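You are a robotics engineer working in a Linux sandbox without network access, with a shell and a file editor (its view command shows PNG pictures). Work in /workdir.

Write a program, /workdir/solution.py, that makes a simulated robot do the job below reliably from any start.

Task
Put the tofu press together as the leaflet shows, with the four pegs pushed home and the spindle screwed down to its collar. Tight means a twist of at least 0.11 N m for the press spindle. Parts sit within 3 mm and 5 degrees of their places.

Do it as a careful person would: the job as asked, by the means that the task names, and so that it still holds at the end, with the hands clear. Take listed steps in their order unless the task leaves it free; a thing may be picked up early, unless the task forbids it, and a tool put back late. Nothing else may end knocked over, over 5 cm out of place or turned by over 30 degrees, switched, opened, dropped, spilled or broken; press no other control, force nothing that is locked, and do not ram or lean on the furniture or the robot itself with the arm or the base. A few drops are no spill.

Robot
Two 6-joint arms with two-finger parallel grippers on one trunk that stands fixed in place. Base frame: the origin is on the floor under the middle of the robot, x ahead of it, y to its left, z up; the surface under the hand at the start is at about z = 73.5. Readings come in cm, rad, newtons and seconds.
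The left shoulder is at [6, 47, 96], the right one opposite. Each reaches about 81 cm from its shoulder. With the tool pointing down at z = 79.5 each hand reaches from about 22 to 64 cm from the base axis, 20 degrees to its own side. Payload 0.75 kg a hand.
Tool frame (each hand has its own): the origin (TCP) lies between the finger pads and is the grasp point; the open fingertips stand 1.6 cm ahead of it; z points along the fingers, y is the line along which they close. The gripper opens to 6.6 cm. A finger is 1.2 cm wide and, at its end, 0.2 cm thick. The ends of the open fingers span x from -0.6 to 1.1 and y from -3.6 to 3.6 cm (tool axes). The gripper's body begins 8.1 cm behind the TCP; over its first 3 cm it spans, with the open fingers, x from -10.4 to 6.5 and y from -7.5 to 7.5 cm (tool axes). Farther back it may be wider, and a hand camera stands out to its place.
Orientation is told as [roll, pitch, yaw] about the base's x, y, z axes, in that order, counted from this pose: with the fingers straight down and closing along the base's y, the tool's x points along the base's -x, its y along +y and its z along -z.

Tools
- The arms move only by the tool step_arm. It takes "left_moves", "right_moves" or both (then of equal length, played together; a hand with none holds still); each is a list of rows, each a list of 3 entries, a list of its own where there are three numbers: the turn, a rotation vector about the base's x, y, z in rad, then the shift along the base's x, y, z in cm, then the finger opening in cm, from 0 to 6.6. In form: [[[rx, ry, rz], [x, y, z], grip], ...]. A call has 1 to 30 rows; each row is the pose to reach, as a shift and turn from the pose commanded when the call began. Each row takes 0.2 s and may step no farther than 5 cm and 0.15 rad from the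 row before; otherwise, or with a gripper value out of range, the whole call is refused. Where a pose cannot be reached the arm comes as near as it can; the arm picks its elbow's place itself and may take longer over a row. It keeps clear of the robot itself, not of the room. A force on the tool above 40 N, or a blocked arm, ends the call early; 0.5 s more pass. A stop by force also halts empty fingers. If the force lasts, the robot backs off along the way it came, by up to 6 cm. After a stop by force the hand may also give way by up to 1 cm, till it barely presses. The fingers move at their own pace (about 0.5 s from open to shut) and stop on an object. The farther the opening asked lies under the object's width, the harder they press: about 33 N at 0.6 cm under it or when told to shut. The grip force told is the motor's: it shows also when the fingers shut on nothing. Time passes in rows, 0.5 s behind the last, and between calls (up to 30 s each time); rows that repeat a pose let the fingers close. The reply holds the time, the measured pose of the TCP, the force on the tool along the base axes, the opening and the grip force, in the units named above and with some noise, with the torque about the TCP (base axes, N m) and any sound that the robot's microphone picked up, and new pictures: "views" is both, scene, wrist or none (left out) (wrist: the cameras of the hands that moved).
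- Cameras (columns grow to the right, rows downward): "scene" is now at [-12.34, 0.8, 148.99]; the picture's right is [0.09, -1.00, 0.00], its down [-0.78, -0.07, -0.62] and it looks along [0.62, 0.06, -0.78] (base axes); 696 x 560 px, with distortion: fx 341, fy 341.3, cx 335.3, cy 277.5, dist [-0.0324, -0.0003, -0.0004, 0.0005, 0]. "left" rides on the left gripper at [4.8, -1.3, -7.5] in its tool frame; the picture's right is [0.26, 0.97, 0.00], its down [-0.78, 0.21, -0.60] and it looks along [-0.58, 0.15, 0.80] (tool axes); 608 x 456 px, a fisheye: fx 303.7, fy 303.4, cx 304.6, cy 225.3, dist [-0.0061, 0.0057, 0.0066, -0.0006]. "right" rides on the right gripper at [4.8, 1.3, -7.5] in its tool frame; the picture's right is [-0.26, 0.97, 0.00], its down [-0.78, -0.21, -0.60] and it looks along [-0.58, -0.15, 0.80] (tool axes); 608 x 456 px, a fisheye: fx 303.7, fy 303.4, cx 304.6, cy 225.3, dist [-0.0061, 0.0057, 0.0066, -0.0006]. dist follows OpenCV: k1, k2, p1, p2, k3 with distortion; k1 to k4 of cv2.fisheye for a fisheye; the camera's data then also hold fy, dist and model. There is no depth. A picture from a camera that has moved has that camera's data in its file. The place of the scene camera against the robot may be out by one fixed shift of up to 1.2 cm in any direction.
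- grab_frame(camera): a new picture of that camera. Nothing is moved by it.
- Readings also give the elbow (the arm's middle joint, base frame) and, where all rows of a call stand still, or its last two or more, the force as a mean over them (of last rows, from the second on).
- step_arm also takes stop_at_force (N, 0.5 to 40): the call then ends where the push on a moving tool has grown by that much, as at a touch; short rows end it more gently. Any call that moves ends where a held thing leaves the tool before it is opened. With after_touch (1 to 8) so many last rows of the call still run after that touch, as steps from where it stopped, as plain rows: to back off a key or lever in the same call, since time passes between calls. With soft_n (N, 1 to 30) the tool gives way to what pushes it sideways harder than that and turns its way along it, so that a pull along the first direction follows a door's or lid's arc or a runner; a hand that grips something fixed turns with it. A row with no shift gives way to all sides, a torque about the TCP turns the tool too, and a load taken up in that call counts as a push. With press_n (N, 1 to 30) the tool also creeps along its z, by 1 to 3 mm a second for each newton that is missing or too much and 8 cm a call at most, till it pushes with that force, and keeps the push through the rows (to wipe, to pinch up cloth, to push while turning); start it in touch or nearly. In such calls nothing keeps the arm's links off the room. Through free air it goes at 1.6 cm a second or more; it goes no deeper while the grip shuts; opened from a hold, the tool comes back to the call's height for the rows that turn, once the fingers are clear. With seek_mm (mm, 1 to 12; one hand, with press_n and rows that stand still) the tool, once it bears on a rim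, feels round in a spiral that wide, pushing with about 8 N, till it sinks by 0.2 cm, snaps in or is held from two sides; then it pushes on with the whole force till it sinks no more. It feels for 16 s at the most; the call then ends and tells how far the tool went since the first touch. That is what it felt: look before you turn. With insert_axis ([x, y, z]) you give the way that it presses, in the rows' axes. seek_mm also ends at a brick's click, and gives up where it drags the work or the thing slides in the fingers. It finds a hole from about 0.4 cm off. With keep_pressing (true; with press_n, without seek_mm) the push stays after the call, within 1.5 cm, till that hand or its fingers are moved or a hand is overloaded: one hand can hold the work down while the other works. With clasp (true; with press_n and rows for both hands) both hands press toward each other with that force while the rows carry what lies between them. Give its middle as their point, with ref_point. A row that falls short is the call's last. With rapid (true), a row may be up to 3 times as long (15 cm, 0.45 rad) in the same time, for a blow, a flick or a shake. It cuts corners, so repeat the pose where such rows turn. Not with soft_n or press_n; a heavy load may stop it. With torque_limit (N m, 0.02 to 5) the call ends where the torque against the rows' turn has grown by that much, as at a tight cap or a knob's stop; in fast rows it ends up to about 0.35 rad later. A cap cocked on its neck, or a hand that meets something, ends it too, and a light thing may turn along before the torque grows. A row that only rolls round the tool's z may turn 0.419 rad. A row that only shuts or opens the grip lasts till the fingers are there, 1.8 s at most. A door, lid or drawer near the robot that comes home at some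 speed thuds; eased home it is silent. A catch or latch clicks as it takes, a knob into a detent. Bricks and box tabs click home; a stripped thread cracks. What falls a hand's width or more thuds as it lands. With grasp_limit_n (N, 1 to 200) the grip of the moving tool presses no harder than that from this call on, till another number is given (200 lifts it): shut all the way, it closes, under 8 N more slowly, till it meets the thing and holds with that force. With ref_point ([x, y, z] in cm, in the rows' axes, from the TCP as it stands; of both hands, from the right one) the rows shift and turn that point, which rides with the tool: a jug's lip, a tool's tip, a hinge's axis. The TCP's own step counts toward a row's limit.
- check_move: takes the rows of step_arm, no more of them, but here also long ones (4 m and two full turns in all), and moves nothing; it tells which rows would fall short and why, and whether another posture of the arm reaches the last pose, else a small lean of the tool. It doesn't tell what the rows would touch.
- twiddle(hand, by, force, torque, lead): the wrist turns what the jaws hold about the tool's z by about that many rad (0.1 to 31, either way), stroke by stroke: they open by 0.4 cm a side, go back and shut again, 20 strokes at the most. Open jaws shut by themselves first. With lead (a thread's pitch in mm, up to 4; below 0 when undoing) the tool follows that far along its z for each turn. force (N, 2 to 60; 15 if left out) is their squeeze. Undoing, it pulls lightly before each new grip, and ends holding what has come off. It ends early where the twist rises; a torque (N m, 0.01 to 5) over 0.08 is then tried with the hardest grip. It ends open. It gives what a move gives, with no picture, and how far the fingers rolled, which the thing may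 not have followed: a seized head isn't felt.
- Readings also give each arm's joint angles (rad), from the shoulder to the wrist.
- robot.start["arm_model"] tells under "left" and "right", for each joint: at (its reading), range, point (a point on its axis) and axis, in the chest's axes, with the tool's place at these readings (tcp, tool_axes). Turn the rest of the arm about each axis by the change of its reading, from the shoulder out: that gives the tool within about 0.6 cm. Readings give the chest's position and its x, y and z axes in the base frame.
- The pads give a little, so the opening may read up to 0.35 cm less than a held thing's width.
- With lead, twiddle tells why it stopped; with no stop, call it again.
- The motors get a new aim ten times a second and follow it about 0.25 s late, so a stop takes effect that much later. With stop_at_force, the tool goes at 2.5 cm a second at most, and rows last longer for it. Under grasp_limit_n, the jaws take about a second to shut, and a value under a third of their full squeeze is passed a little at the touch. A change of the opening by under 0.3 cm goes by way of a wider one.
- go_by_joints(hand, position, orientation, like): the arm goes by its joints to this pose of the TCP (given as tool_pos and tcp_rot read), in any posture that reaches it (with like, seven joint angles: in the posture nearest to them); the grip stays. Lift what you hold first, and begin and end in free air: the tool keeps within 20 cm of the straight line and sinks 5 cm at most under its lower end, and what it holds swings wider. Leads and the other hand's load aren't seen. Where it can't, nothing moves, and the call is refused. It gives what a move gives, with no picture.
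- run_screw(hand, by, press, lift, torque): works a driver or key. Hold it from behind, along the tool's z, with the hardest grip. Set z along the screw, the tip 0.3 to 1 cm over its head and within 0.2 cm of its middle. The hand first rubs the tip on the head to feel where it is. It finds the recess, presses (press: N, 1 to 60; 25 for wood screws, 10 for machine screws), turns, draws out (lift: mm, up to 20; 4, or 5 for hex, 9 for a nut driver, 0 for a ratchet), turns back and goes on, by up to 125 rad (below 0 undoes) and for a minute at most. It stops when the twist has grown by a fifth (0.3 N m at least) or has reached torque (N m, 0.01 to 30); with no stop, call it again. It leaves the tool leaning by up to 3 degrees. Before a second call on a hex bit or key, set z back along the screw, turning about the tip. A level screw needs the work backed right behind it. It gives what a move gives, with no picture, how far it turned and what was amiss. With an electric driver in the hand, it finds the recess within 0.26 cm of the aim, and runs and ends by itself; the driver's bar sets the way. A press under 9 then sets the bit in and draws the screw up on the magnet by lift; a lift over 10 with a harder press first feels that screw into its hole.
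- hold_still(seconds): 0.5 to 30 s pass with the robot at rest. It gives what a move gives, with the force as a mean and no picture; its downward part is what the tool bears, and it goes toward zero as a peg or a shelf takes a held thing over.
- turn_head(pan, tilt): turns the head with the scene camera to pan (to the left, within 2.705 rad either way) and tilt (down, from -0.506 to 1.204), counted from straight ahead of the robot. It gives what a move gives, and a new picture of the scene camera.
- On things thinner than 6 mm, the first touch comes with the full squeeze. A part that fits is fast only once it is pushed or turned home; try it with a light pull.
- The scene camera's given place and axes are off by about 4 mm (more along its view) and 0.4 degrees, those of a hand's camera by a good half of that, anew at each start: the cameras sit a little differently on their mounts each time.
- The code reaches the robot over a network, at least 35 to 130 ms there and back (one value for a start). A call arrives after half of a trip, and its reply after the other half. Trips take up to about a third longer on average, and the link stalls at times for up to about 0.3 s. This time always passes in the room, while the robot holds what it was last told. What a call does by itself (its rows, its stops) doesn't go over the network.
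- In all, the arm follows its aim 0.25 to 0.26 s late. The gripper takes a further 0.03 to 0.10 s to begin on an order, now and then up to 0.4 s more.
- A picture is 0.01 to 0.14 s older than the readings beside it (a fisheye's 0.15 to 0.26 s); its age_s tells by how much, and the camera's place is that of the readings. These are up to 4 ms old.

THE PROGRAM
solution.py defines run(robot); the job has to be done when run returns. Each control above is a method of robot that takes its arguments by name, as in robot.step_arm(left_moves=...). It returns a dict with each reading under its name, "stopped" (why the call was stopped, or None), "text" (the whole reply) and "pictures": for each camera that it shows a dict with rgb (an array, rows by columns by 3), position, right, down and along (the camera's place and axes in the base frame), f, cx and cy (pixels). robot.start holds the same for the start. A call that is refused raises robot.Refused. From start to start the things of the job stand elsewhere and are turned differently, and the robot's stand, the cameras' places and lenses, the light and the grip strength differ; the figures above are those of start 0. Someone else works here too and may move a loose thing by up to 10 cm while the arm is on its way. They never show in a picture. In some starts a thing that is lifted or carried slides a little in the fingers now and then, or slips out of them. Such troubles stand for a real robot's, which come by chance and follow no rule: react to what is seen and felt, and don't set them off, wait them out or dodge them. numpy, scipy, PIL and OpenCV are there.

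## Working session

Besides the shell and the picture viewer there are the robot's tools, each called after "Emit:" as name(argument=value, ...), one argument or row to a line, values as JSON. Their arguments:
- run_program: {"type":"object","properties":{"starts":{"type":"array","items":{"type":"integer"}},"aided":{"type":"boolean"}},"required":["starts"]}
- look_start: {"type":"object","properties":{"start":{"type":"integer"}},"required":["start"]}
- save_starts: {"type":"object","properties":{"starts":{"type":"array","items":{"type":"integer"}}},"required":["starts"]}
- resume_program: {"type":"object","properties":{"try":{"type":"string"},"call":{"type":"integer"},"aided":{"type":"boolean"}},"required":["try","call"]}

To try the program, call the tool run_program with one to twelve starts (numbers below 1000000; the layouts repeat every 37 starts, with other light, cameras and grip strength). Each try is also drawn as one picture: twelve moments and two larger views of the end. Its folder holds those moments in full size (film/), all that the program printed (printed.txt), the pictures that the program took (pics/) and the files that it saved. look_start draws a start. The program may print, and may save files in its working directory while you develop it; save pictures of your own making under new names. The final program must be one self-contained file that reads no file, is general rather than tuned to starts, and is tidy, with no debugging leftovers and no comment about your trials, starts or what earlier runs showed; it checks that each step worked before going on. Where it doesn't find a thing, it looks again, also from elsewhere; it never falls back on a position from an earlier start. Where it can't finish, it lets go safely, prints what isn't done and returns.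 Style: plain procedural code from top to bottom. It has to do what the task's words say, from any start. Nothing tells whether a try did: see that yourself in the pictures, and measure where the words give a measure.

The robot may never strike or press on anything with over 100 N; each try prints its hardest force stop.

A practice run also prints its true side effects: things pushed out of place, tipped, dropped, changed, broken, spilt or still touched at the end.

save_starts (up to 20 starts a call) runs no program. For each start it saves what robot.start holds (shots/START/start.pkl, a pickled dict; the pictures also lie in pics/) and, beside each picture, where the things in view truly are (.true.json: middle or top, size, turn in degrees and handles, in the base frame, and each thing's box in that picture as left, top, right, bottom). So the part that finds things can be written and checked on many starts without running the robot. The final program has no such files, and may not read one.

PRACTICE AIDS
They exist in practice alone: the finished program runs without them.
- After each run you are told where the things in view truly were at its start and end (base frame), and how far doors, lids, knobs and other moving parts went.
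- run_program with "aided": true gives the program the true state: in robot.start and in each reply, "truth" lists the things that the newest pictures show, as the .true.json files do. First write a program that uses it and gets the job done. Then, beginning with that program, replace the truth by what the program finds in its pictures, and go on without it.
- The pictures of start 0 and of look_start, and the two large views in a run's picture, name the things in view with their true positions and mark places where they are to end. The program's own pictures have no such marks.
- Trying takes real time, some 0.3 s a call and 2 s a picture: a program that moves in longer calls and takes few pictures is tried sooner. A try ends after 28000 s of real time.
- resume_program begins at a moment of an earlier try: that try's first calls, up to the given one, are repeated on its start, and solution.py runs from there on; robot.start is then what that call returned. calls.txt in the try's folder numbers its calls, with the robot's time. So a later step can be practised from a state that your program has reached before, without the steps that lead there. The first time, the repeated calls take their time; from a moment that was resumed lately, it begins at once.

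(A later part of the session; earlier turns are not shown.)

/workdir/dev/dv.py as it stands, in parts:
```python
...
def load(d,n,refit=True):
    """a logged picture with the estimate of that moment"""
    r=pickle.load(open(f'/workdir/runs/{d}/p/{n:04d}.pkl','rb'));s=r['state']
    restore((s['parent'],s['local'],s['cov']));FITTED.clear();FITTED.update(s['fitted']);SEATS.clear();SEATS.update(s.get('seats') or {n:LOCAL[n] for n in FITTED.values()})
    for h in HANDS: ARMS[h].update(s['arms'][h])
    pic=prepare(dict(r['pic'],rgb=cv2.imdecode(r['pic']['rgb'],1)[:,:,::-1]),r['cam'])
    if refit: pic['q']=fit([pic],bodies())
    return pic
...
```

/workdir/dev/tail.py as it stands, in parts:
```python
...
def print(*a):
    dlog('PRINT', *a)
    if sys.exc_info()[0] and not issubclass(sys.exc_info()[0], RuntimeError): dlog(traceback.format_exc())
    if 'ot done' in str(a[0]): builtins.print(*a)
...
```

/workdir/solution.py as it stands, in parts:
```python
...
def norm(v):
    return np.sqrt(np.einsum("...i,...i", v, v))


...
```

```bash
cd /workdir; ls runs/021_start1016/pics | sort -n | grep json | tail -70 | tr '\n' ' '; echo; cat runs/021_start1016/pics/1402_right.json; echo; ls runs/020_start1002 runs/018_start252; cat dev/lg; ls dev/*.py | tr '\n' ' '; cat dev/tail.py | head -60
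```

```text
1087_left.json 1088_right.json 1092_left.json 1093_right.json 1096_left.json 1097_right.json 1100_left.json 1101_right.json 1104_left.json 1105_right.json 1109_left.json 1110_right.json 1114_left.json 1118_left.json 1124_left.json 1130_left.json 1137_left.json 1143_left.json 1149_left.json 1155_left.json 1161_left.json 1167_left.json 1173_left.json 1179_left.json 1186_left.json 1192_left.json 1198_left.json 1204_left.json 1210_left.json 1216_left.json 1222_left.json 1228_left.json 1234_left.json 1241_left.json 1246_right.json 1250_right.json 1254_right.json 1260_right.json 1263_left.json 1266_left.json 1270_left.json 1278_left.json 1282_right.json 1285_left.json 1289_left.json 1293_left.json 1301_left.json 1304_right.json 1307_left.json 1310_right.json 1315_left.json 1319_left.json 1326_left.json 1335_left.json 1342_left.json 1349_left.json 1354_right.json 1357_left.json 1360_right.json 1363_right.json 1367_right.json 1374_right.json 1377_left.json 1380_right.json 1384_right.json 1388_right.json 1394_right.json 1398_left.json 1402_right.json 1405_left.json 
{"position": [41.51, -16.86, 90.92], "right": [0.8826, -0.4698, 0.0164], "down": [-0.4538, -0.8607, -0.2308], "along": [0.1225, 0.1962, -0.9729], "f": 303.7, "cx": 304.6, "cy": 225.3, "fy": 303.4, "dist": [-0.0061, 0.0057, 0.0066, -0.0006], "model": "fisheye", "age_s": 0.225}
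runs/018_start252:
calls.pkl
calls.txt
ck_0.pkl
ck_109.pkl
ck_177.pkl
ck_236.pkl
ck_25.pkl
ck_313.pkl
ck_383.pkl
ck_442.pkl
ck_493.pkl
end.pkl
film
film.png
log.txt
p
pics
printed.txt
solution.py

runs/020_start1002:
calls.pkl
calls.txt
ck_172.pkl
ck_243.pkl
ck_285.pkl
ck_322.pkl
ck_366.pkl
ck_60.pkl
end.pkl
film
film.png
log.txt
p
pics
printed.txt
solution.py
#!/bin/bash
# lg run from to [grep]
awk -v a=$2 -v b=$3 '$1>=a && $1<=b' /workdir/runs/$1/log.txt | grep -E "${4:-.}" | tr -s ' ' | sed 's/\[ /[/g; s/ \]/]/g; s/, /,/g; s/ M\[[^]]*\]//; s/ w[0-9.]* mis/ mis/' | cut -c1-${W:-170}
dev/an1.py dev/ba.py dev/ba2.py dev/c1.py dev/cam.py dev/cap.py dev/d2.py dev/d3.py dev/d4.py dev/de.py dev/de2.py dev/dims.py dev/dr.py dev/dr2.py dev/drop.py dev/dv.py dev/e1.py dev/e40.py dev/e41.py dev/e42.py dev/e43.py dev/e44.py dev/e45.py dev/e46.py dev/e47.py dev/e48.py dev/e_tmp.py dev/ed.py dev/err.py dev/err2.py dev/exp1.py dev/exp2.py dev/fing.py dev/fr.py dev/furn.py dev/g1.py dev/geo0.py dev/grip.py dev/idx.py dev/j1.py dev/j10.py dev/j11.py dev/j12.py dev/j13.py dev/j14.py dev/j2.py dev/j3.py dev/j4.py dev/j5.py dev/j6.py dev/j7.py dev/j8.py dev/j9.py dev/jd.py dev/k1.py dev/k2.py dev/k3.py dev/k4.py dev/k5.py dev/l1.py dev/l2.py dev/lay.py dev/lib0.py dev/lib1.py dev/mc.py dev/mo.py dev/mv.py dev/mw.py dev/q1.py dev/q10.py dev/q11.py dev/q12.py dev/q13.py dev/q14.py dev/q15.py dev/q16.py dev/q2.py dev/q3.py dev/q4.py dev/q5.py dev/q6.py dev/q7.py dev/q8.py dev/q9.py dev/r1.py dev/r2.py dev/r3.py dev/r4.py dev/r5.py dev/r6.py dev/sm.py dev/sol.py dev/sol_011.py dev/sol_before46.py dev/st2.py dev/st3.py dev/stop1.py dev/stub.py dev/sub1.py dev/sv.py dev/sv2.py dev/sv3.py dev/sv4.py dev/sv5.py dev/t1.py dev/t10.py dev/t1002.py dev/t11.py dev/t12.py dev/t13.py dev/t2.py dev/t3.py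 dev/t4.py dev/t5.py dev/t6.py dev/t7.py dev/t8.py dev/t9.py dev/tail.py dev/top.py dev/v1.py dev/v2.py dev/v3.py dev/v4.py dev/v5.py dev/vis0.py dev/vw.py dev/w1.py # ================= DEV ONLY =================
import pickle, time, traceback, copy, os, sys, builtins
cv2.setNumThreads(1)
np.set_printoptions(precision=2, suppress=True, linewidth=200)
DEV = dict(n=0, t=0, job=None, pics=0, truth={}, resume=None, stop=None)
def dlog(*a):
    with open('log.txt', 'a') as f: builtins.print(f"{DEV['n']:4d} {DEV['t']:6.1f}", *a, file=f)
def ddump(fn, o):
    with open(fn, 'ab') as f: pickle.dump(o, f)
def print(*a):
    dlog('PRINT', *a)
    if sys.exc_info()[0] and not issubclass(sys.exc_info()[0], RuntimeError): dlog(traceback.format_exc())
    if 'ot done' in str(a[0]): builtins.print(*a)
def dstate():
    p, l, c = remember()
    return dict(parent=p, local=l, cov=c, arms=copy.deepcopy(ARMS), fitted=dict(FITTED), seats=dict(SEATS), n=DEV['n'], job=DEV['job'])
class Spy:
    def __init__(s, r): s.r = r; s.start = r.start; s.Refused = r.Refused
    def __getattr__(s, k):
        def call(**kw):
            o = getattr(s.r, k)(**kw); DEV['n'] += 1; DEV['t'] = o.get('t', DEV['t']); DEV['o'] = o if 't' in o else DEV.get('o')
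            ddump('calls.pkl', dict(n=DEV['n'], k=k, kw=kw, who=sys._getframe(1).f_code.co_name, arms=copy.deepcopy(ARMS), r={a: b for a, b in o.items() if a != 'pictures'}))
            for c, p in (o.get('pictures') or {}).items():
                os.makedirs('p', exist_ok=True)
                pickle.dump(dict(cam=c, pic=dict(p, rgb=cv2.imencode('.jpg', p['rgb'][:, :, ::-1], [1, 96, cv2.IMWRITE_JPEG_SAMPLING_FACTOR, cv2.IMWRITE_JPEG_SAMPLING_FACTOR_444])[1]), state=dstate(), truth=o.get('truth')), open(f"p/{DEV['n']:04d}.pkl", 'wb'))
            for l in o.get('text', '').split('\n'):
                if 'stops so far' not in l and any(w in l.lower() for w in ('sound', 'heard', 'micro', 'reach', 'stop', 'short', 'clear')): dlog('TEXT', l[:300])
            return o
        return call
def _wrap(name, after):
    f = globals()[name]
    def g(*a, **k):
        t = time.process_time(); o = f(*a, **k); after(o, time.process_time() - t, *a, **k); return o
    globals()[name] = g
def _mis():
    j = JOBS.get(DEV['job']); o = ''
    for n in PARTS:
        if j and n in PARENT and 'bed' in PARENT and PARTS[n] == j['kind'] and PARENT[n] != 'mat' and (n not in FITTED.values() or n == 'spindle'):
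            e = to_step(inv(nearest_twin(n, goal_of(j))) @ pose_of(n))
            if norm(e[:3]) < 12: o += f" mis{e[:3]}{np.degrees(e[3:]).round(1)}"
    return o
def _follow(st, t, robot, hand, path, *a, **k):
    e = pose_of(hand)[:3, 3] - tool_pose(hand, np.array(path[-1]))[:3, 3]; f = sys._getframe(2); o = DEV['o']
    dlog(f"{f.f_back.f_code.co_name}.{f.f_code.co_name} {hand[0]} n{len(path)} e{e} F{o[hand + '_force']} M{o[hand + '_ft_torque']} w{o[hand + '_grip_width']}" + _mis() + (' STOPPED' if st else ''))
def _look(o, t, robot, *a, **k):
    q = o[1]; j = JOBS.get(DEV['job'])
    dlog('LOOK', ''.join(p['camera'][0] for p in o[0]), f'{t:.1f}s', ' '.join(f"{n}:{a:.0f}/{b:.2f}" for n, (a, b) in q.items() if a > 8 and (b < .55 or n == 'bed' or j and PARTS.get(n) == j['kind'])), 'bed', to_step(LOCAL['bed'])[[0, 1, 5]] * [1, 1, 57.3] if 'bed' in PARENT else '', _mis())
_wrap('follow', _follow); _wrap('look', _look)
_wrap('regain', lambda o, t, name, *a: dlog('REGAIN', name, o))
_wrap('grip', lambda o, t, robot, hand, name, grasp, width, *a: dlog('GRIP', hand, name, 'w', ARMS[hand]['width'], width, 'at', grasp[:3, 3], 'z', grasp[:3, 2], 'tilt', int(np.degrees(np.arccos(-pose_of(hand)[2, 2]))), 'off', to_step(LOCAL[name] @ grasp)))
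_wrap('survey', lambda o, t, *a: dlog('SURVEY', f'{t:.1f}s', {n: pose_of(n)[:3, 3].round(1).tolist() + [round(float(pose_of(n)[2, 2]), 1)] for n in bodies()}, [LOCAL[h + ' joints'] * 1000 for h in HANDS]))
_wrap('slide', lambda o, t, robot, name, hand, g, w, steps: dlog('SLID', name, hand, to_step(steps[-1]), pose_of(name)[:3, 3], np.degrees(to_step(pose_of(name))[5]).round()))
_carry_on, _run = carry_on, run
def carry_on(robot, step, job):
    if step is draw_bed_near and bed_excess() < 1: return True
    if job['label'] == DEV['stop']: raise SystemError('stop')
    DEV['job'] = job['label']; dlog('JOB', step.__name__, job['label']); pickle.dump(dict(dstate(), t=DEV['t']), open(f"ck_{DEV['n']}.pkl", 'wb'))
    o = _carry_on(robot, step, job)
    if DEV.get('after'): DEV['after'](robot, step, job, o)
    return o
```

```bash
cd /workdir; W=230 ./lg 020_start1002 0 9999 'tighten.follow|TEXT' | tail -12; cat > dev/twist.py <<'EOF'
import glob,json,os,numpy as np
for run in sorted(glob.glob('/workdir/runs/021_start*')):
    P=sorted((int(os.path.basename(f).split('_')[0]),os.path.basename(f).split('_')[1][:-5],json.load(open(f))) for f in glob.glob(run+'/pics/*.json'))
    P=[p for p in P if p[1]!='scene'][-48:]
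    print(os.path.basename(run))
    print('  '+' '.join(f"{n}{c[0]}:{np.degrees(np.arctan2(j['right'][1],j['right'][0])):.0f}/{j['position'][2]:.0f}" for n,c,j in P))
EOF
python dev/twist.py
```

```text
021_start1010
  961l:23/101 967l:27/101 974l:25/101 980l:23/101 986l:21/101 992l:27/101 998l:24/101 1004l:22/100 1010l:26/100 1017l:27/100 1023l:24/100 1029l:22/100 1035l:21/100 1041l:26/100 1047l:23/100 1053l:22/100 1060l:21/100 1066l:27/100 1072l:24/100 1078l:22/99 1083r:120/105 1086r:-85/93 1090r:-83/93 1097r:131/105 1100l:146/108 1105l:-95/96 1109l:-95/96 1116l:172/105 1119r:-32/90 1122l:-124/93 1126l:73/80 1130l:74/80 1139l:-162/92 1142r:150/105 1146l:-152/106 1150r:-110/88 1155l:84/104 1160l:84/100 1167l:23/99 1173l:21/99 1180l:25/99 1188l:25/99 1194l:81/99 1201l:69/99 1206r:22/105 1209l:115/107 1212r:-54/88 1215l:-151/92
021_start1011
  1139l:27/100 1145l:26/100 1151l:31/100 1157l:28/100 1164l:31/100 1170l:30/100 1176l:29/100 1182l:27/99 1188l:27/100 1194l:25/99 1199r:17/107 1203r:-87/94 1207r:-88/94 1215r:19/108 1218l:-1/102 1221l:-68/94 1225l:-68/94 1232l:-1/107 1235l:-93/96 1239l:-93/95 1245l:0/107 1248r:-25/93 1252l:-153/91 1256l:55/81 1260l:56/81 1268l:-164/91 1271r:97/105 1274l:-2/103 1277r:-23/92 1281l:114/104 1285l:114/100 1291l:-3/99 1300l:-5/99 1308l:54/99 1315l:100/99 1320r:126/106 1323l:165/107 1327l:-89/96 1331l:-89/96 1337l:31/107 1340r:3/92 1344l:-153/91 1347l:72/79 1351l:73/79 1358l:63/91 1361r:-28/106 1364l:89/102 1367r:-23/91
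021_start1012
  1094l:16/100 1100l:17/100 1107l:17/100 1113l:16/100 1119l:22/100 1125l:22/100 1132l:18/100 1138l:17/100 1144l:22/99 1150r:124/106 1153r:-97/97 1157r:-97/97 1164r:178/107 1167l:122/107 1171l:-91/96 1175l:-92/96 1182l:2/107 1185r:-32/94 1190l:-123/92 1194l:88/79 1198l:87/79 1205l:179/89 1208r:-47/108 1211l:-149/103 1214r:-4/92 1218l:84/104 1222l:84/100 1228l:22/99 1234l:24/99 1242l:23/99 1248l:25/99 1254l:83/99 1261l:78/99 1266r:91/108 1269r:-97/94 1273r:-96/93 1281r:16/108 1285l:-29/107 1288l:-77/95 1292l:-78/95 1299l:180/108 1302r:-29/92 1305r:78/79 1309r:78/79 1317r:-9/92 1320l:-154/92 1323r:20/106 1326l:-136/107
021_start1013
  967l:-89/97 974l:164/107 979l:-94/97 983l:-94/98 990l:-150/108 994l:122/108 998l:121/104 1004l:6/104 1012l:6/103 1018l:5/103 1024l:2/103 1030l:0/103 1036l:2/103 1043l:-1/103 1049l:2/102 1055l:-0/102 1061l:3/102 1067l:-1/102 1072r:-30/108 1077r:-106/95 1081r:-107/95 1091r:-1/108 1094l:136/108 1098l:-89/96 1102l:-89/97 1109l:32/107 1112r:-4/92 1117l:-155/91 1120r:51/106 1124l:126/107 1129l:125/103 1136l:3/102 1143l:122/102 1148r:-158/106 1152r:-144/93 1156r:-145/93 1163r:-3/106 1166l:122/108 1169l:-87/94 1173l:-88/95 1180l:-166/108 1183r:-60/92 1186l:73/79 1190l:72/80 1197r:-61/91 1202l:175/91 1205r:29/104 1208l:166/108
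021_start1014
  986l:26/101 992l:24/100 998l:23/100 1004l:21/100 1011l:21/100 1017l:25/100 1023l:23/100 1029l:22/100 1035l:22/100 1041l:20/100 1047l:26/100 1054l:22/100 1060l:21/99 1067l:25/100 1073l:24/99 1078r:-25/105 1082r:-92/94 1086r:-92/95 1092r:176/106 1095l:-31/108 1099l:-88/96 1103l:-89/96 1109l:1/106 1113r:-57/93 1117l:-124/93 1120r:-29/107 1124l:86/104 1128l:86/101 1134l:24/99 1140l:22/99 1148l:25/99 1154l:25/99 1160l:78/99 1167l:80/99 1172r:56/106 1175l:101/107 1178r:-28/91 1181l:-128/92 1185l:84/79 1189l:83/79 1198l:-154/91 1201r:-13/107 1205r:-92/94 1209r:-93/95 1216r:-24/106 1219l:-162/103 1222r:-56/96 1225l:-80/89
021_start1015
  1074l:30/100 1081l:29/100 1087l:28/100 1093l:28/100 1099l:26/100 1105l:24/100 1111l:30/100 1117l:27/100 1125l:24/100 1131l:30/100 1137l:28/100 1143l:27/100 1149l:26/99 1155l:25/99 1160r:75/107 1163r:-135/93 1167r:-134/94 1175r:-32/105 1178l:0/107 1181l:-83/94 1185l:-83/94 1191l:165/107 1194r:-15/91 1197l:-154/92 1200l:70/80 1204l:71/80 1210l:180/91 1213r:94/106 1217l:-133/102 1220r:-30/93 1224l:84/104 1228l:84/100 1235l:22/99 1241l:22/99 1247l:24/99 1254l:26/99 1261l:86/99 1267r:15/108 1271r:-100/95 1275r:-101/95 1282r:24/106 1285l:88/102 1289l:-92/97 1293l:-92/97 1300l:147/107 1303r:-30/93 1307l:-124/92 1310r:-56/105
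021_start1016
  1173l:26/101 1179l:24/101 1186l:22/101 1192l:26/101 1198l:24/101 1204l:25/100 1210l:25/100 1216l:23/100 1222l:23/100 1228l:22/100 1234l:28/100 1241l:27/100 1246r:-25/105 1250r:-90/95 1254r:-89/95 1260r:-148/107 1263l:57/106 1266l:-78/96 1270l:-78/96 1278l:26/106 1282r:-48/88 1285l:23/89 1289l:90/79 1293l:90/79 1301l:-161/92 1304r:-20/102 1307l:106/108 1310r:-47/88 1315l:118/104 1319l:118/100 1326l:-2/100 1335l:-5/99 1342l:115/99 1349l:114/99 1354r:90/105 1357l:167/109 1360r:28/94 1363r:108/79 1367r:108/80 1374r:-25/91 1377l:-120/92 1380r:16/107 1384r:-115/94 1388r:-116/94 1394r:-153/106 1398l:169/108 1402r:-28/91 1405l:-112/90
021_start1017
  1040l:4/101 1047l:0/101 1053l:6/100 1059l:3/100 1066l:-0/100 1072l:4/100 1079l:6/100 1085l:2/99 1091l:0/99 1096r:-16/109 1100r:-135/93 1104r:-137/94 1111r:-4/108 1114l:-31/107 1118l:-80/94 1122l:-80/94 1128l:-16/107 1131r:-2/92 1135l:-136/91 1139l:-17/83 1143l:-18/82 1152l:-148/91 1155r:-7/106 1158l:-177/105 1161r:-2/93 1166l:120/104 1171l:119/100 1178l:5/99 1186l:2/99 1192l:121/99 1199l:121/99 1204r:46/104 1207l:-177/106 1212l:-83/96 1216l:-84/96 1222l:18/107 1225r:-61/94 1229l:-113/88 1234l:-154/84 1238l:-154/84 1247l:18/91 1250r:-31/109 1254l:-43/93 1258l:-48/93 1265r:-31/109 1269l:-161/107 1272r:-58/94 1275l:-148/91
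021_start1018
  1161l:29/100 1167l:33/100 1173l:32/100 1179l:32/100 1186l:30/100 1192l:35/100 1198l:33/100 1204l:31/100 1210l:34/100 1216l:28/99 1221r:1/105 1226r:-93/95 1230r:-92/95 1238r:179/106 1241l:-29/108 1244l:-74/96 1248l:-73/96 1256l:-166/107 1260r:-56/93 1264r:171/81 1268r:169/81 1276r:-13/91 1279l:-137/93 1282r:28/106 1285l:167/107 1289l:89/104 1294l:89/100 1301l:26/99 1307l:30/99 1315l:28/99 1322l:32/99 1329l:90/99 1334r:2/106 1338r:-91/95 1342r:-91/95 1350r:4/108 1353l:42/106 1356l:-86/94 1360l:-88/94 1367l:-165/108 1370r:-26/93 1374l:-125/92 1378l:-96/87 1382l:-96/87 1391l:-166/92 1394r:2/105 1397l:-140/106 1400r:-13/91
021_start1019
  995l:26/101 1001l:25/101 1007l:25/101 1014l:29/100 1020l:27/100 1026l:31/100 1032l:30/100 1038l:28/100 1044l:27/100 1050l:28/100 1057l:25/100 1063l:25/100 1069l:30/100 1074r:-171/107 1077r:-97/94 1081r:-96/94 1088r:-19/108 1091l:16/107 1095l:-83/94 1099l:-83/95 1106l:-166/107 1109r:-29/92 1112l:-132/89 1116l:88/79 1120l:87/79 1128l:-150/92 1131r:10/108 1134l:125/106 1138r:-33/93 1142l:91/104 1147l:91/100 1154l:29/99 1161l:34/99 1168l:30/99 1174l:31/99 1181l:87/99 1188l:69/99 1193r:88/108 1196r:-100/96 1200r:-100/96 1206r:172/105 1209l:155/105 1213l:-83/95 1217l:-84/95 1224l:179/107 1229r:-33/94 1232l:-140/92 1235r:-5/108
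021_start1020
  1088l:29/100 1094l:27/100 1100l:27/100 1106l:32/100 1113l:30/100 1119l:29/99 1125l:28/99 1130r:-121/107 1133l:-47/108 1136l:-82/96 1140l:-82/96 1146l:-18/107 1150r:2/91 1154l:102/90 1157l:-19/84 1161l:-18/84 1169l:-152/91 1172r:-28/107 1175l:-152/102 1179l:-97/97 1183l:-98/97 1189l:29/105 1192r:-53/90 1197l:-111/91 1200r:61/106 1204l:-87/96 1208l:-87/96 1213r:61/106 1216l:-16/108 1219r:3/90 1223l:-152/91 1228l:118/104 1232l:118/100 1240l:3/100 1248l:-1/99 1254l:118/100 1261l:114/99 1266r:62/105 1269r:-90/95 1273r:-90/95 1280r:-31/107 1283l:179/107 1288l:-93/96 1292l:-93/97 1298l:-18/107 1301r:-23/90 1305l:178/91 1308r:-24/104
021_start1021
  1029l:31/101 1035l:31/100 1041l:30/100 1048l:28/100 1055l:35/100 1061l:35/100 1067l:34/100 1073l:34/100 1079l:33/100 1085l:31/100 1090r:117/107 1094r:-108/95 1098r:-106/95 1105r:-22/109 1108l:18/107 1111l:-82/95 1115l:-82/95 1122l:-149/108 1125r:-20/92 1129r:-91/87 1133r:-90/87 1143r:-25/92 1146l:-121/93 1150l:87/79 1154l:87/79 1162l:175/91 1165r:-10/106 1168l:164/107 1171r:-72/89 1176l:89/104 1180l:88/100 1187l:25/100 1193l:30/99 1199l:25/99 1205l:29/99 1211l:85/99 1218l:83/99 1223r:168/106 1226r:-104/94 1231r:-102/94 1237r:173/106 1240l:122/107 1243l:-90/94 1247l:-90/94 1254l:-164/108 1257r:1/90 1260l:-150/91 1263r:118/107bash: ./lg: No such file or directory
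```

```bash
cd /workdir/dev; for r in 020_start1002 018_start253 018_start254 018_start255 018_start256 018_start257; do echo $r; grep -E 'tighten.follow|TEXT' ../runs/$r/log.txt | tail -7 | tr -s ' ' | cut -c1-230; echo "stops in all: $(grep -c 'tighten.follow.*STOPPED' ../runs/$r/log.txt)"; done
```

```text
020_start1002
 96 1478.8 TEXT heard: thud
 96 1478.8 TEXT stopped in row 1 (right hand): the held thing left the tool; the commanded pose is now the measured one
 310 1885.2 TEXT stopped in row 4 (left hand): the torque grew by the amount asked; the commanded pose is now the measured one
 317 1895.3 TEXT stopped in row 9 (left hand): the torque grew by the amount asked; the commanded pose is now the measured one
stops in all: 0
018_start253
1061 1510.6 TEXT stopped in row 8 (left hand): the torque grew by the amount asked; the commanded pose is now the measured one
1068 1521.0 TEXT stopped in row 7 (left hand): the torque grew by the amount asked; the commanded pose is now the measured one
stops in all: 0
018_start254
1134 1511.1 TEXT stopped in row 3 (left hand): the torque grew by the amount asked; the commanded pose is now the measured one
1141 1521.7 TEXT stopped in row 12 (left hand): the torque grew by the amount asked; the commanded pose is now the measured one
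stops in all: 0
018_start255
 37 74.7 TEXT stopped in row 10 (right hand): the held thing left the tool; the commanded pose is now the measured one
1297 1792.5 TEXT stopped in row 30 (left hand): the torque grew by the amount asked; the commanded pose is now the measured one
1304 1802.6 TEXT stopped in row 3 (left hand): the torque grew by the amount asked; the commanded pose is now the measured one
stops in all: 0
018_start256
1159 1543.0 TEXT stopped in row 5 (left hand): the torque grew by the amount asked; the commanded pose is now the measured one
1165 1549.2 TEXT stopped in row 3 (left hand): the torque grew by the amount asked; the commanded pose is now the measured one
stops in all: 0
018_start257
1025 1444.1 TEXT stopped in row 6 (left hand): the torque grew by the amount asked; the commanded pose is now the measured one
1032 1450.7 TEXT stopped in row 3 (left hand): the torque grew by the amount asked; the commanded pose is now the measured one
stops in all: 0
```

```bash
cd /workdir; cat > dev/ends.py <<'EOF'
import glob,json,os,cv2,numpy as np
ims=[]
for run in sorted(glob.glob('/workdir/runs/021_start*')):
    P=sorted((int(os.path.basename(f).split('_')[0]),f) for f in glob.glob(run+'/pics/*.json'))
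    f=[f for n,f in P if 88<=json.load(open(f))['position'][2]<=93.5][-1]
    im=cv2.resize(cv2.imread(f[:-4]+'png'),(400,300),interpolation=cv2.INTER_AREA);cv2.putText(im,run[-4:]+' '+os.path.basename(f)[:-5],(4,16),0,0.55,(0,255,255),2);ims.append(im)
cv2.imwrite('/workdir/dev/a.png',np.vstack([np.hstack(ims[i:i+4]) for i in range(0,12,4)]))
EOF
python dev/ends.py; ls runs/021_start1016/film
```

```text
00_0s.png
01_56s.png
02_119s.png
03_197s.png
04_314s.png
05_481s.png
06_698s.png
07_847s.png
08_997s.png
09_1235s.png
10_1603s.png
11_1907s.png
```

View /workdir/dev/a.png

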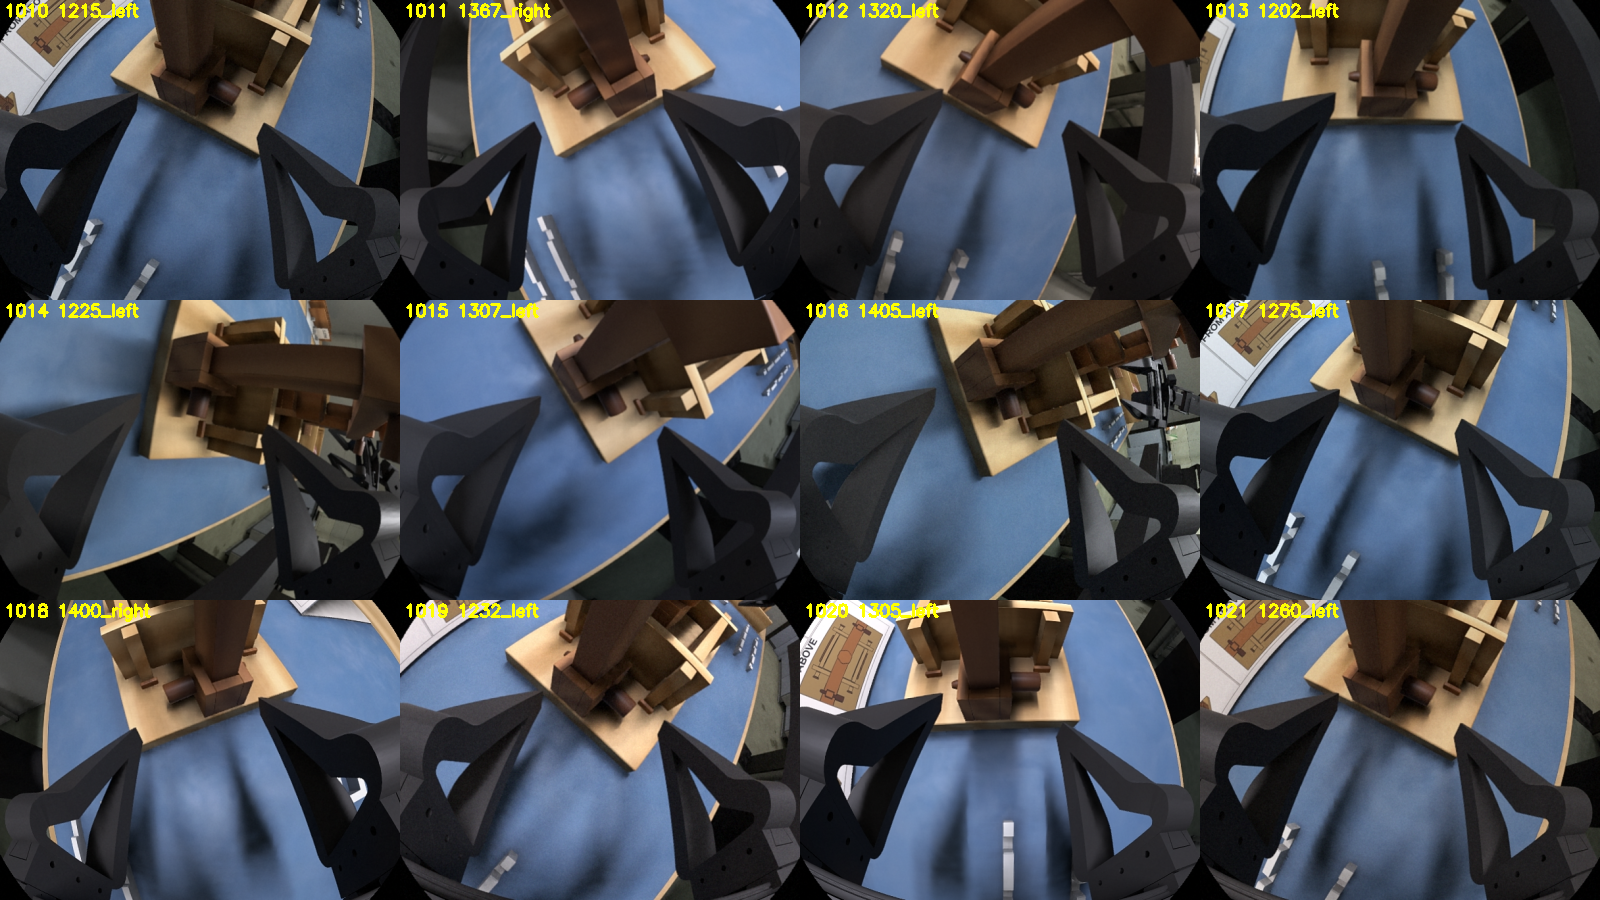

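```bash
cd /workdir; cat > dev/slats.py <<'EOF'
import glob,json,os,cv2,numpy as np
beds={1010:(47.7,2.9),1013:(48,12.5),1017:(52.5,8.2),1018:(50.7,2.9),1020:(51,6.3)}
ims=[]
for run in sorted(glob.glob('/workdir/runs/021_start*')):
    b=np.r_[beds.get(int(run[-4:]),(48,2.5)),78]
    P=sorted((int(os.path.basename(f).split('_')[0]),f,json.load(open(f))) for f in glob.glob(run+'/pics/*.json') if 'scene' not in f)
    picks=[n for n,f,j in P if n>300 and 'left' in f and j['position'][1]>b[1]+24 and j['position'][2]<93 and n<800]
    best=None
    for n,f,j in P:
        if picks[0]<n<picks[0]+75:
            d=b-j['position'];r=np.linalg.norm(d);d/=r;s=-d[2]+1.5*d@j['along']-r/100
            if best is None or s>best[0]: best=(s,f)
    f=best[1]
    im=cv2.resize(cv2.imread(f[:-4]+'png'),(400,300),interpolation=cv2.INTER_AREA);cv2.putText(im,run[-4:]+' '+os.path.basename(f)[:-5],(4,16),0,0.55,(0,255,255),2);ims.append(im)
cv2.imwrite('/workdir/dev/a.png',np.vstack([np.hstack(ims[i:i+4]) for i in range(0,12,4)]))
EOF
python dev/slats.py; cmp solution.py runs/021_start1021/solution.py && echo same; head -40 solution.py; grep -n "#" solution.py | grep -v "# ------" | cut -c1-170
```

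```text
same
"""Put the tofu press together in the order of its leaflet.

Every part, both hands and the three cameras are nodes of one pose estimate. Pictures correct
it by matching the edges of solid models, and each grasp, handover and insertion is planned
from it and then checked against new pictures. Lengths are in cm, angles in rad, and poses are
4 x 4 matrices.
"""
import cv2
import numpy as np
from scipy.sparse.csgraph import dijkstra
from scipy.spatial.transform import Rotation

HANDS = ("left", "right")
OTHER = {"left": "right", "right": "left"}
SIDE = {"left": 1, "right": -1}
BOTH = (-1, 1)
X, Y, Z = 0, 1, 2
PI = np.pi
EYE = np.eye(4)
UP = np.array([0.0, 0.0, 1.0])
TABLE_HEIGHT = 73.5
RANDOM = np.random.default_rng(0)
inv = np.linalg.inv


# ---------------------------------------------------------------- poses

def norm(v):
    return np.sqrt(np.einsum("...i,...i", v, v))


def unit(v):
    return v / (norm(v)[..., None] + 1e-12)


def shift(p):
    p = np.asarray(p, float)
    pose = np.zeros(p.shape[:-1] + (4, 4)) + EYE
    pose[..., :3, 3] = p
    return pose
173:# Per material: log red/blue, log red/green, and log brightness against the mat's.
300:# Per kind of part, largest first: how many there are, how many turns about z leave it the same,
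301:# and the turns by which it can rest on a flat surface, the usual one first.
316:REVERSIBLE = ("slat", "beam")  # these look the same upside down
317:# Where the racks on the mat hold their parts.
335:# A node has a pose in its parent's axes and six slots in the covariance. A hand hangs on its
336:# arm's joint readings plus their unknown offsets; its own pose is the small error left over.
342:FITTED, SEATS = {}, {}  # the part of each finished job, and each such part's seat in the bed's axes
343:LOST = {}  # the last pose of each part that has gone missing
1051:# Per kind: the point between the pads, the axis along which they close, the width, and a penalty.
1052:# A makeshift grip serves only to set a part aside.
1427:# A joint stands off its command by a sag, plus a band of friction against the way it last moved.
1428:# Sag and drag are per unit of the weight's turning load on the joint.
1663:    # The bed comes first, as it carries other parts along.
1777:# Once a part of the second kind is in, those of the first kind can no longer leave their places.
2121:    aside = -0.06 * twin[Z, :2]  # a level push rises a little as it sets off
2336:        # Two stops on the twist, with the collar seen to be down, prove it tight.
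```

View /workdir/dev/a.png

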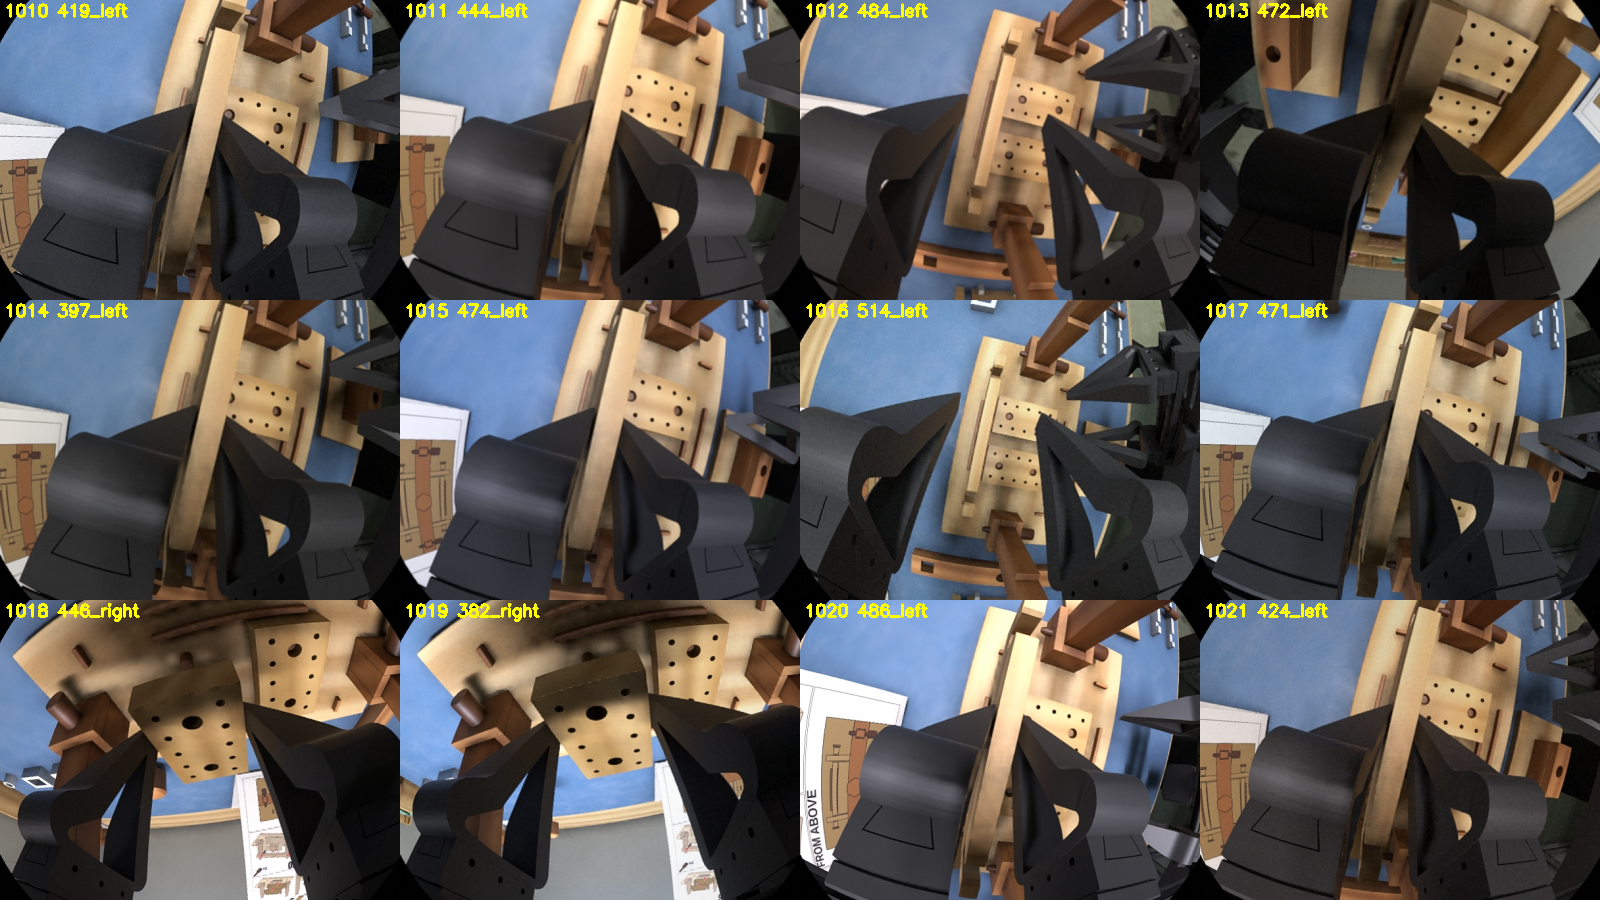

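```bash
cd /workdir; cmp solution.py runs/021_start1021/solution.py && echo same; cat > dev/slats.py <<'EOF'
import glob,json,os,cv2,numpy as np
beds={1010:(47.7,2.9),1013:(48,12.5),1017:(52.5,8.2),1018:(50.7,2.9),1020:(51,6.3)}
ims=[]
for run in sorted(glob.glob('/workdir/runs/021_start*')):
    b=np.r_[beds.get(int(run[-4:]),(48,2.5)),78]
    P=sorted((int(os.path.basename(f).split('_')[0]),f,json.load(open(f))) for f in glob.glob(run+'/pics/*left.json'))
    # the left hand's last picture over the bed before each trip to the rack of mould sides
    rack=[j['position'][1]>b[1]+22 and j['along'][2]<-0.8 for n,f,j in P]
    c=[P[k] for k in range(len(P)-1) if 380<P[k][0]<800 and rack[k+1] and np.linalg.norm((P[k][2]['position']-b)[:2])<13]
    n,f,j=c[0] if c else P[0]
    print(run[-4:],[x[0] for x in c])
    im=cv2.resize(cv2.imread(f[:-4]+'png'),(400,300),interpolation=cv2.INTER_AREA);cv2.putText(im,run[-4:]+' '+os.path.basename(f)[:-5],(4,16),0,0.55,(0,255,255),2);ims.append(im)
cv2.imwrite('/workdir/dev/slats2.png',np.vstack([np.hstack(ims[i:i+4]) for i in range(0,12,4)]))
EOF
python dev/slats.py; for s in 1011 1012 1016 1018; do echo $s $(ls runs/021_start$s/pics | grep scene.png | sort -n | tr '\n' ' '); done
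```

```text
same
1010 [498, 556]
1011 [559, 611]
1012 [525, 591]
1013 [492, 549]
1014 [471, 527]
1015 [563, 621]
1016 [554, 610]
1017 [454, 612]
1018 [618]
1019 [501, 554]
1020 [470, 548]
1021 [496, 547]
1011 000_scene.png 004_scene.png 016_scene.png 980_scene.png 986_scene.png
1012 000_scene.png 003_scene.png 015_scene.png 331_scene.png 706_scene.png
1016 000_scene.png 003_scene.png 004_scene.png 016_scene.png 349_scene.png 445_scene.png 451_scene.png 688_scene.png 694_scene.png 746_scene.png
1018 000_scene.png 004_scene.png 016_scene.png 058_scene.png 080_scene.png
```

View /workdir/dev/slats2.png

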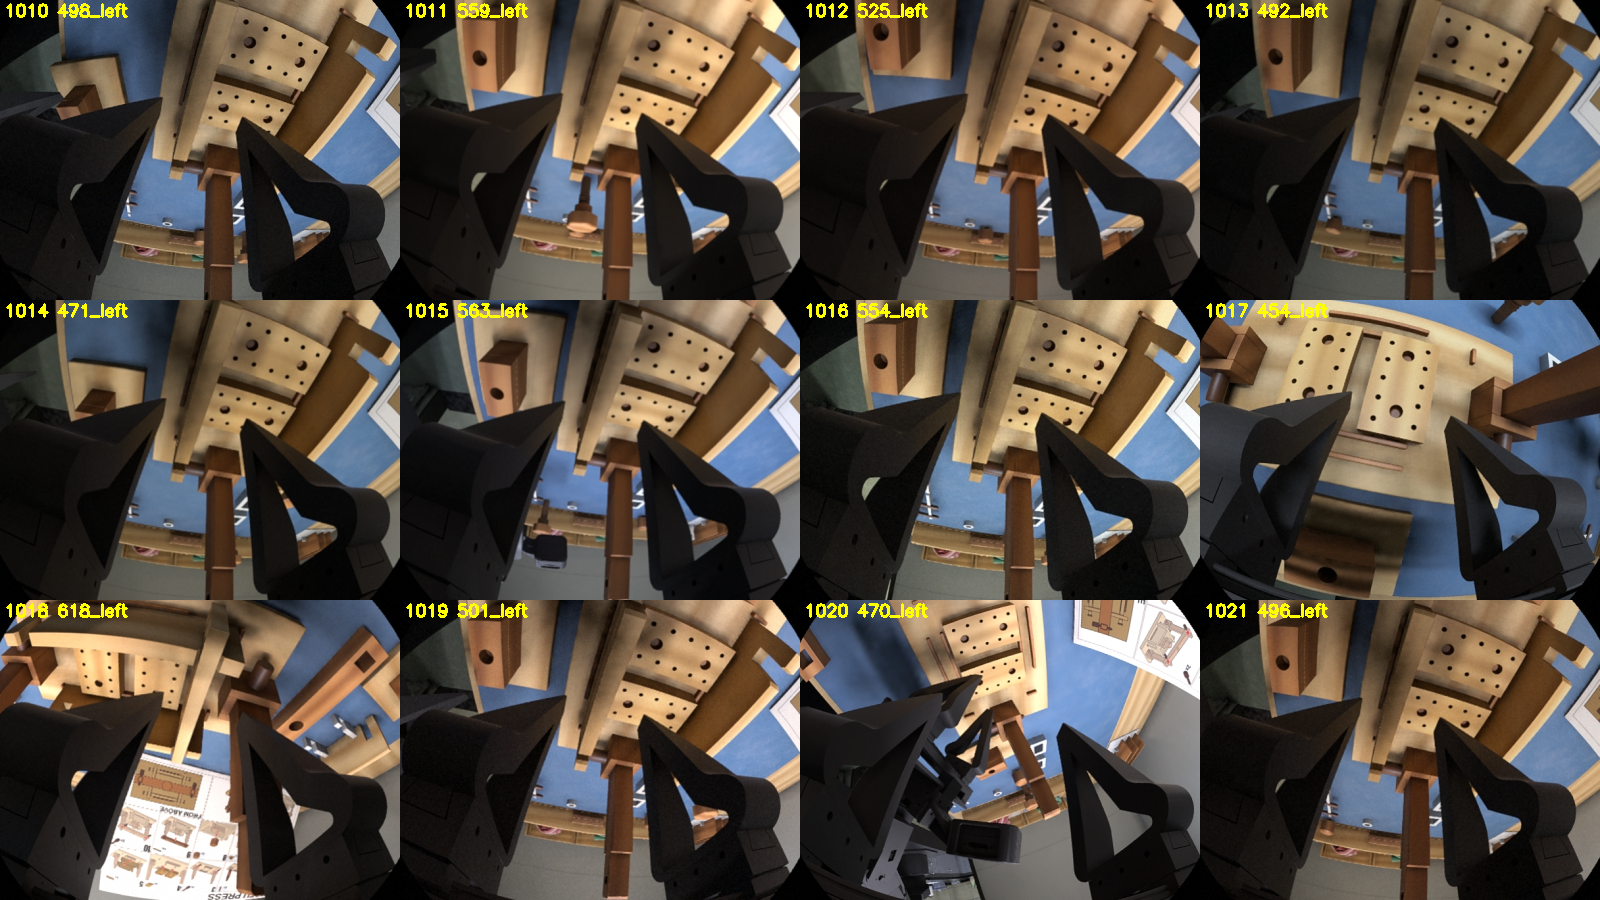

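```bash
cd /workdir; for b in $(ls runs | cut -d_ -f1 | sort -u); do r=$(ls -d runs/${b}_* | head -1); echo "$b n=$(ls -d runs/${b}_* | wc -l) $(basename $r) lines=$(wc -l < $r/solution.py 2>/dev/null) calls=$(wc -l < $r/calls.txt 2>/dev/null) truefiles=$(ls $r/pics 2>/dev/null | grep -c true) | $(head -1 $r/calls.txt 2>/dev/null | cut -c1-110)"; done; cmp solution.py old/solution_021.py && echo "final file unchanged"
```

```text
003 n=1 003_start0 lines=42 calls=18 truefiles=0 | 1 2.0 s step_arm
004 n=1 004_start0 lines=68 calls=58 truefiles=0 | 1 2.0 s step_arm
005 n=4 005_start1 lines=108 calls=68 truefiles=0 | 1 3.0 s step_arm
006 n=4 006_start0 lines=146 calls=28 truefiles=0 | 1 3.1 s step_arm
007 n=4 007_start0 lines=1680 calls=534 truefiles=0 | 1 3.0 s step_arm
008 n=1 008_start2 lines=1632 calls=118 truefiles=0 | 1 3.6 s step_arm
009 n=8 009_start40 lines=1899 calls=557 truefiles=0 | 1 2.4 s step_arm
010 n=5 010_start117 lines=1834 calls=86 truefiles=0 | 1 4.8 s step_arm
011 n=10 011_start41 lines=2198 calls=161 truefiles=0 | 1 2.8 s step_arm
012 n=11 012_start0 lines=2298 calls=25 truefiles=0 | 1 2.8 s step_arm
013 n=6 013_start103 lines=2379 calls=1244 truefiles=0 | 1 2.9 s step_arm
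014 n=4 014_start0 lines=2472 calls=462 truefiles=0 | 1 2.8 s step_arm
015 n=6 015_start39 lines=2470 calls=1226 truefiles=0 | 1 2.2 s step_arm
016 n=8 016_start100 lines=2470 calls=786 truefiles=0 | 1 2.8 s step_arm
017 n=12 017_start100 lines=2472 calls=1360 truefiles=0 | 1 2.8 s step_arm
018 n=12 018_start226 lines=2485 calls=1570 truefiles=0 | 1 2.4 s step_arm
019 n=12 019_start1000 lines=2434 calls=1407 truefiles=0 | 1 2.6 s step_arm
020 n=1 020_start1002 lines=2577 calls=1318 truefiles=0 | 1 2.2 s step_arm
021 n=12 021_start1010 lines=2475 calls=1157 truefiles=0 | 1 2.2 s step_arm
final file unchanged
```

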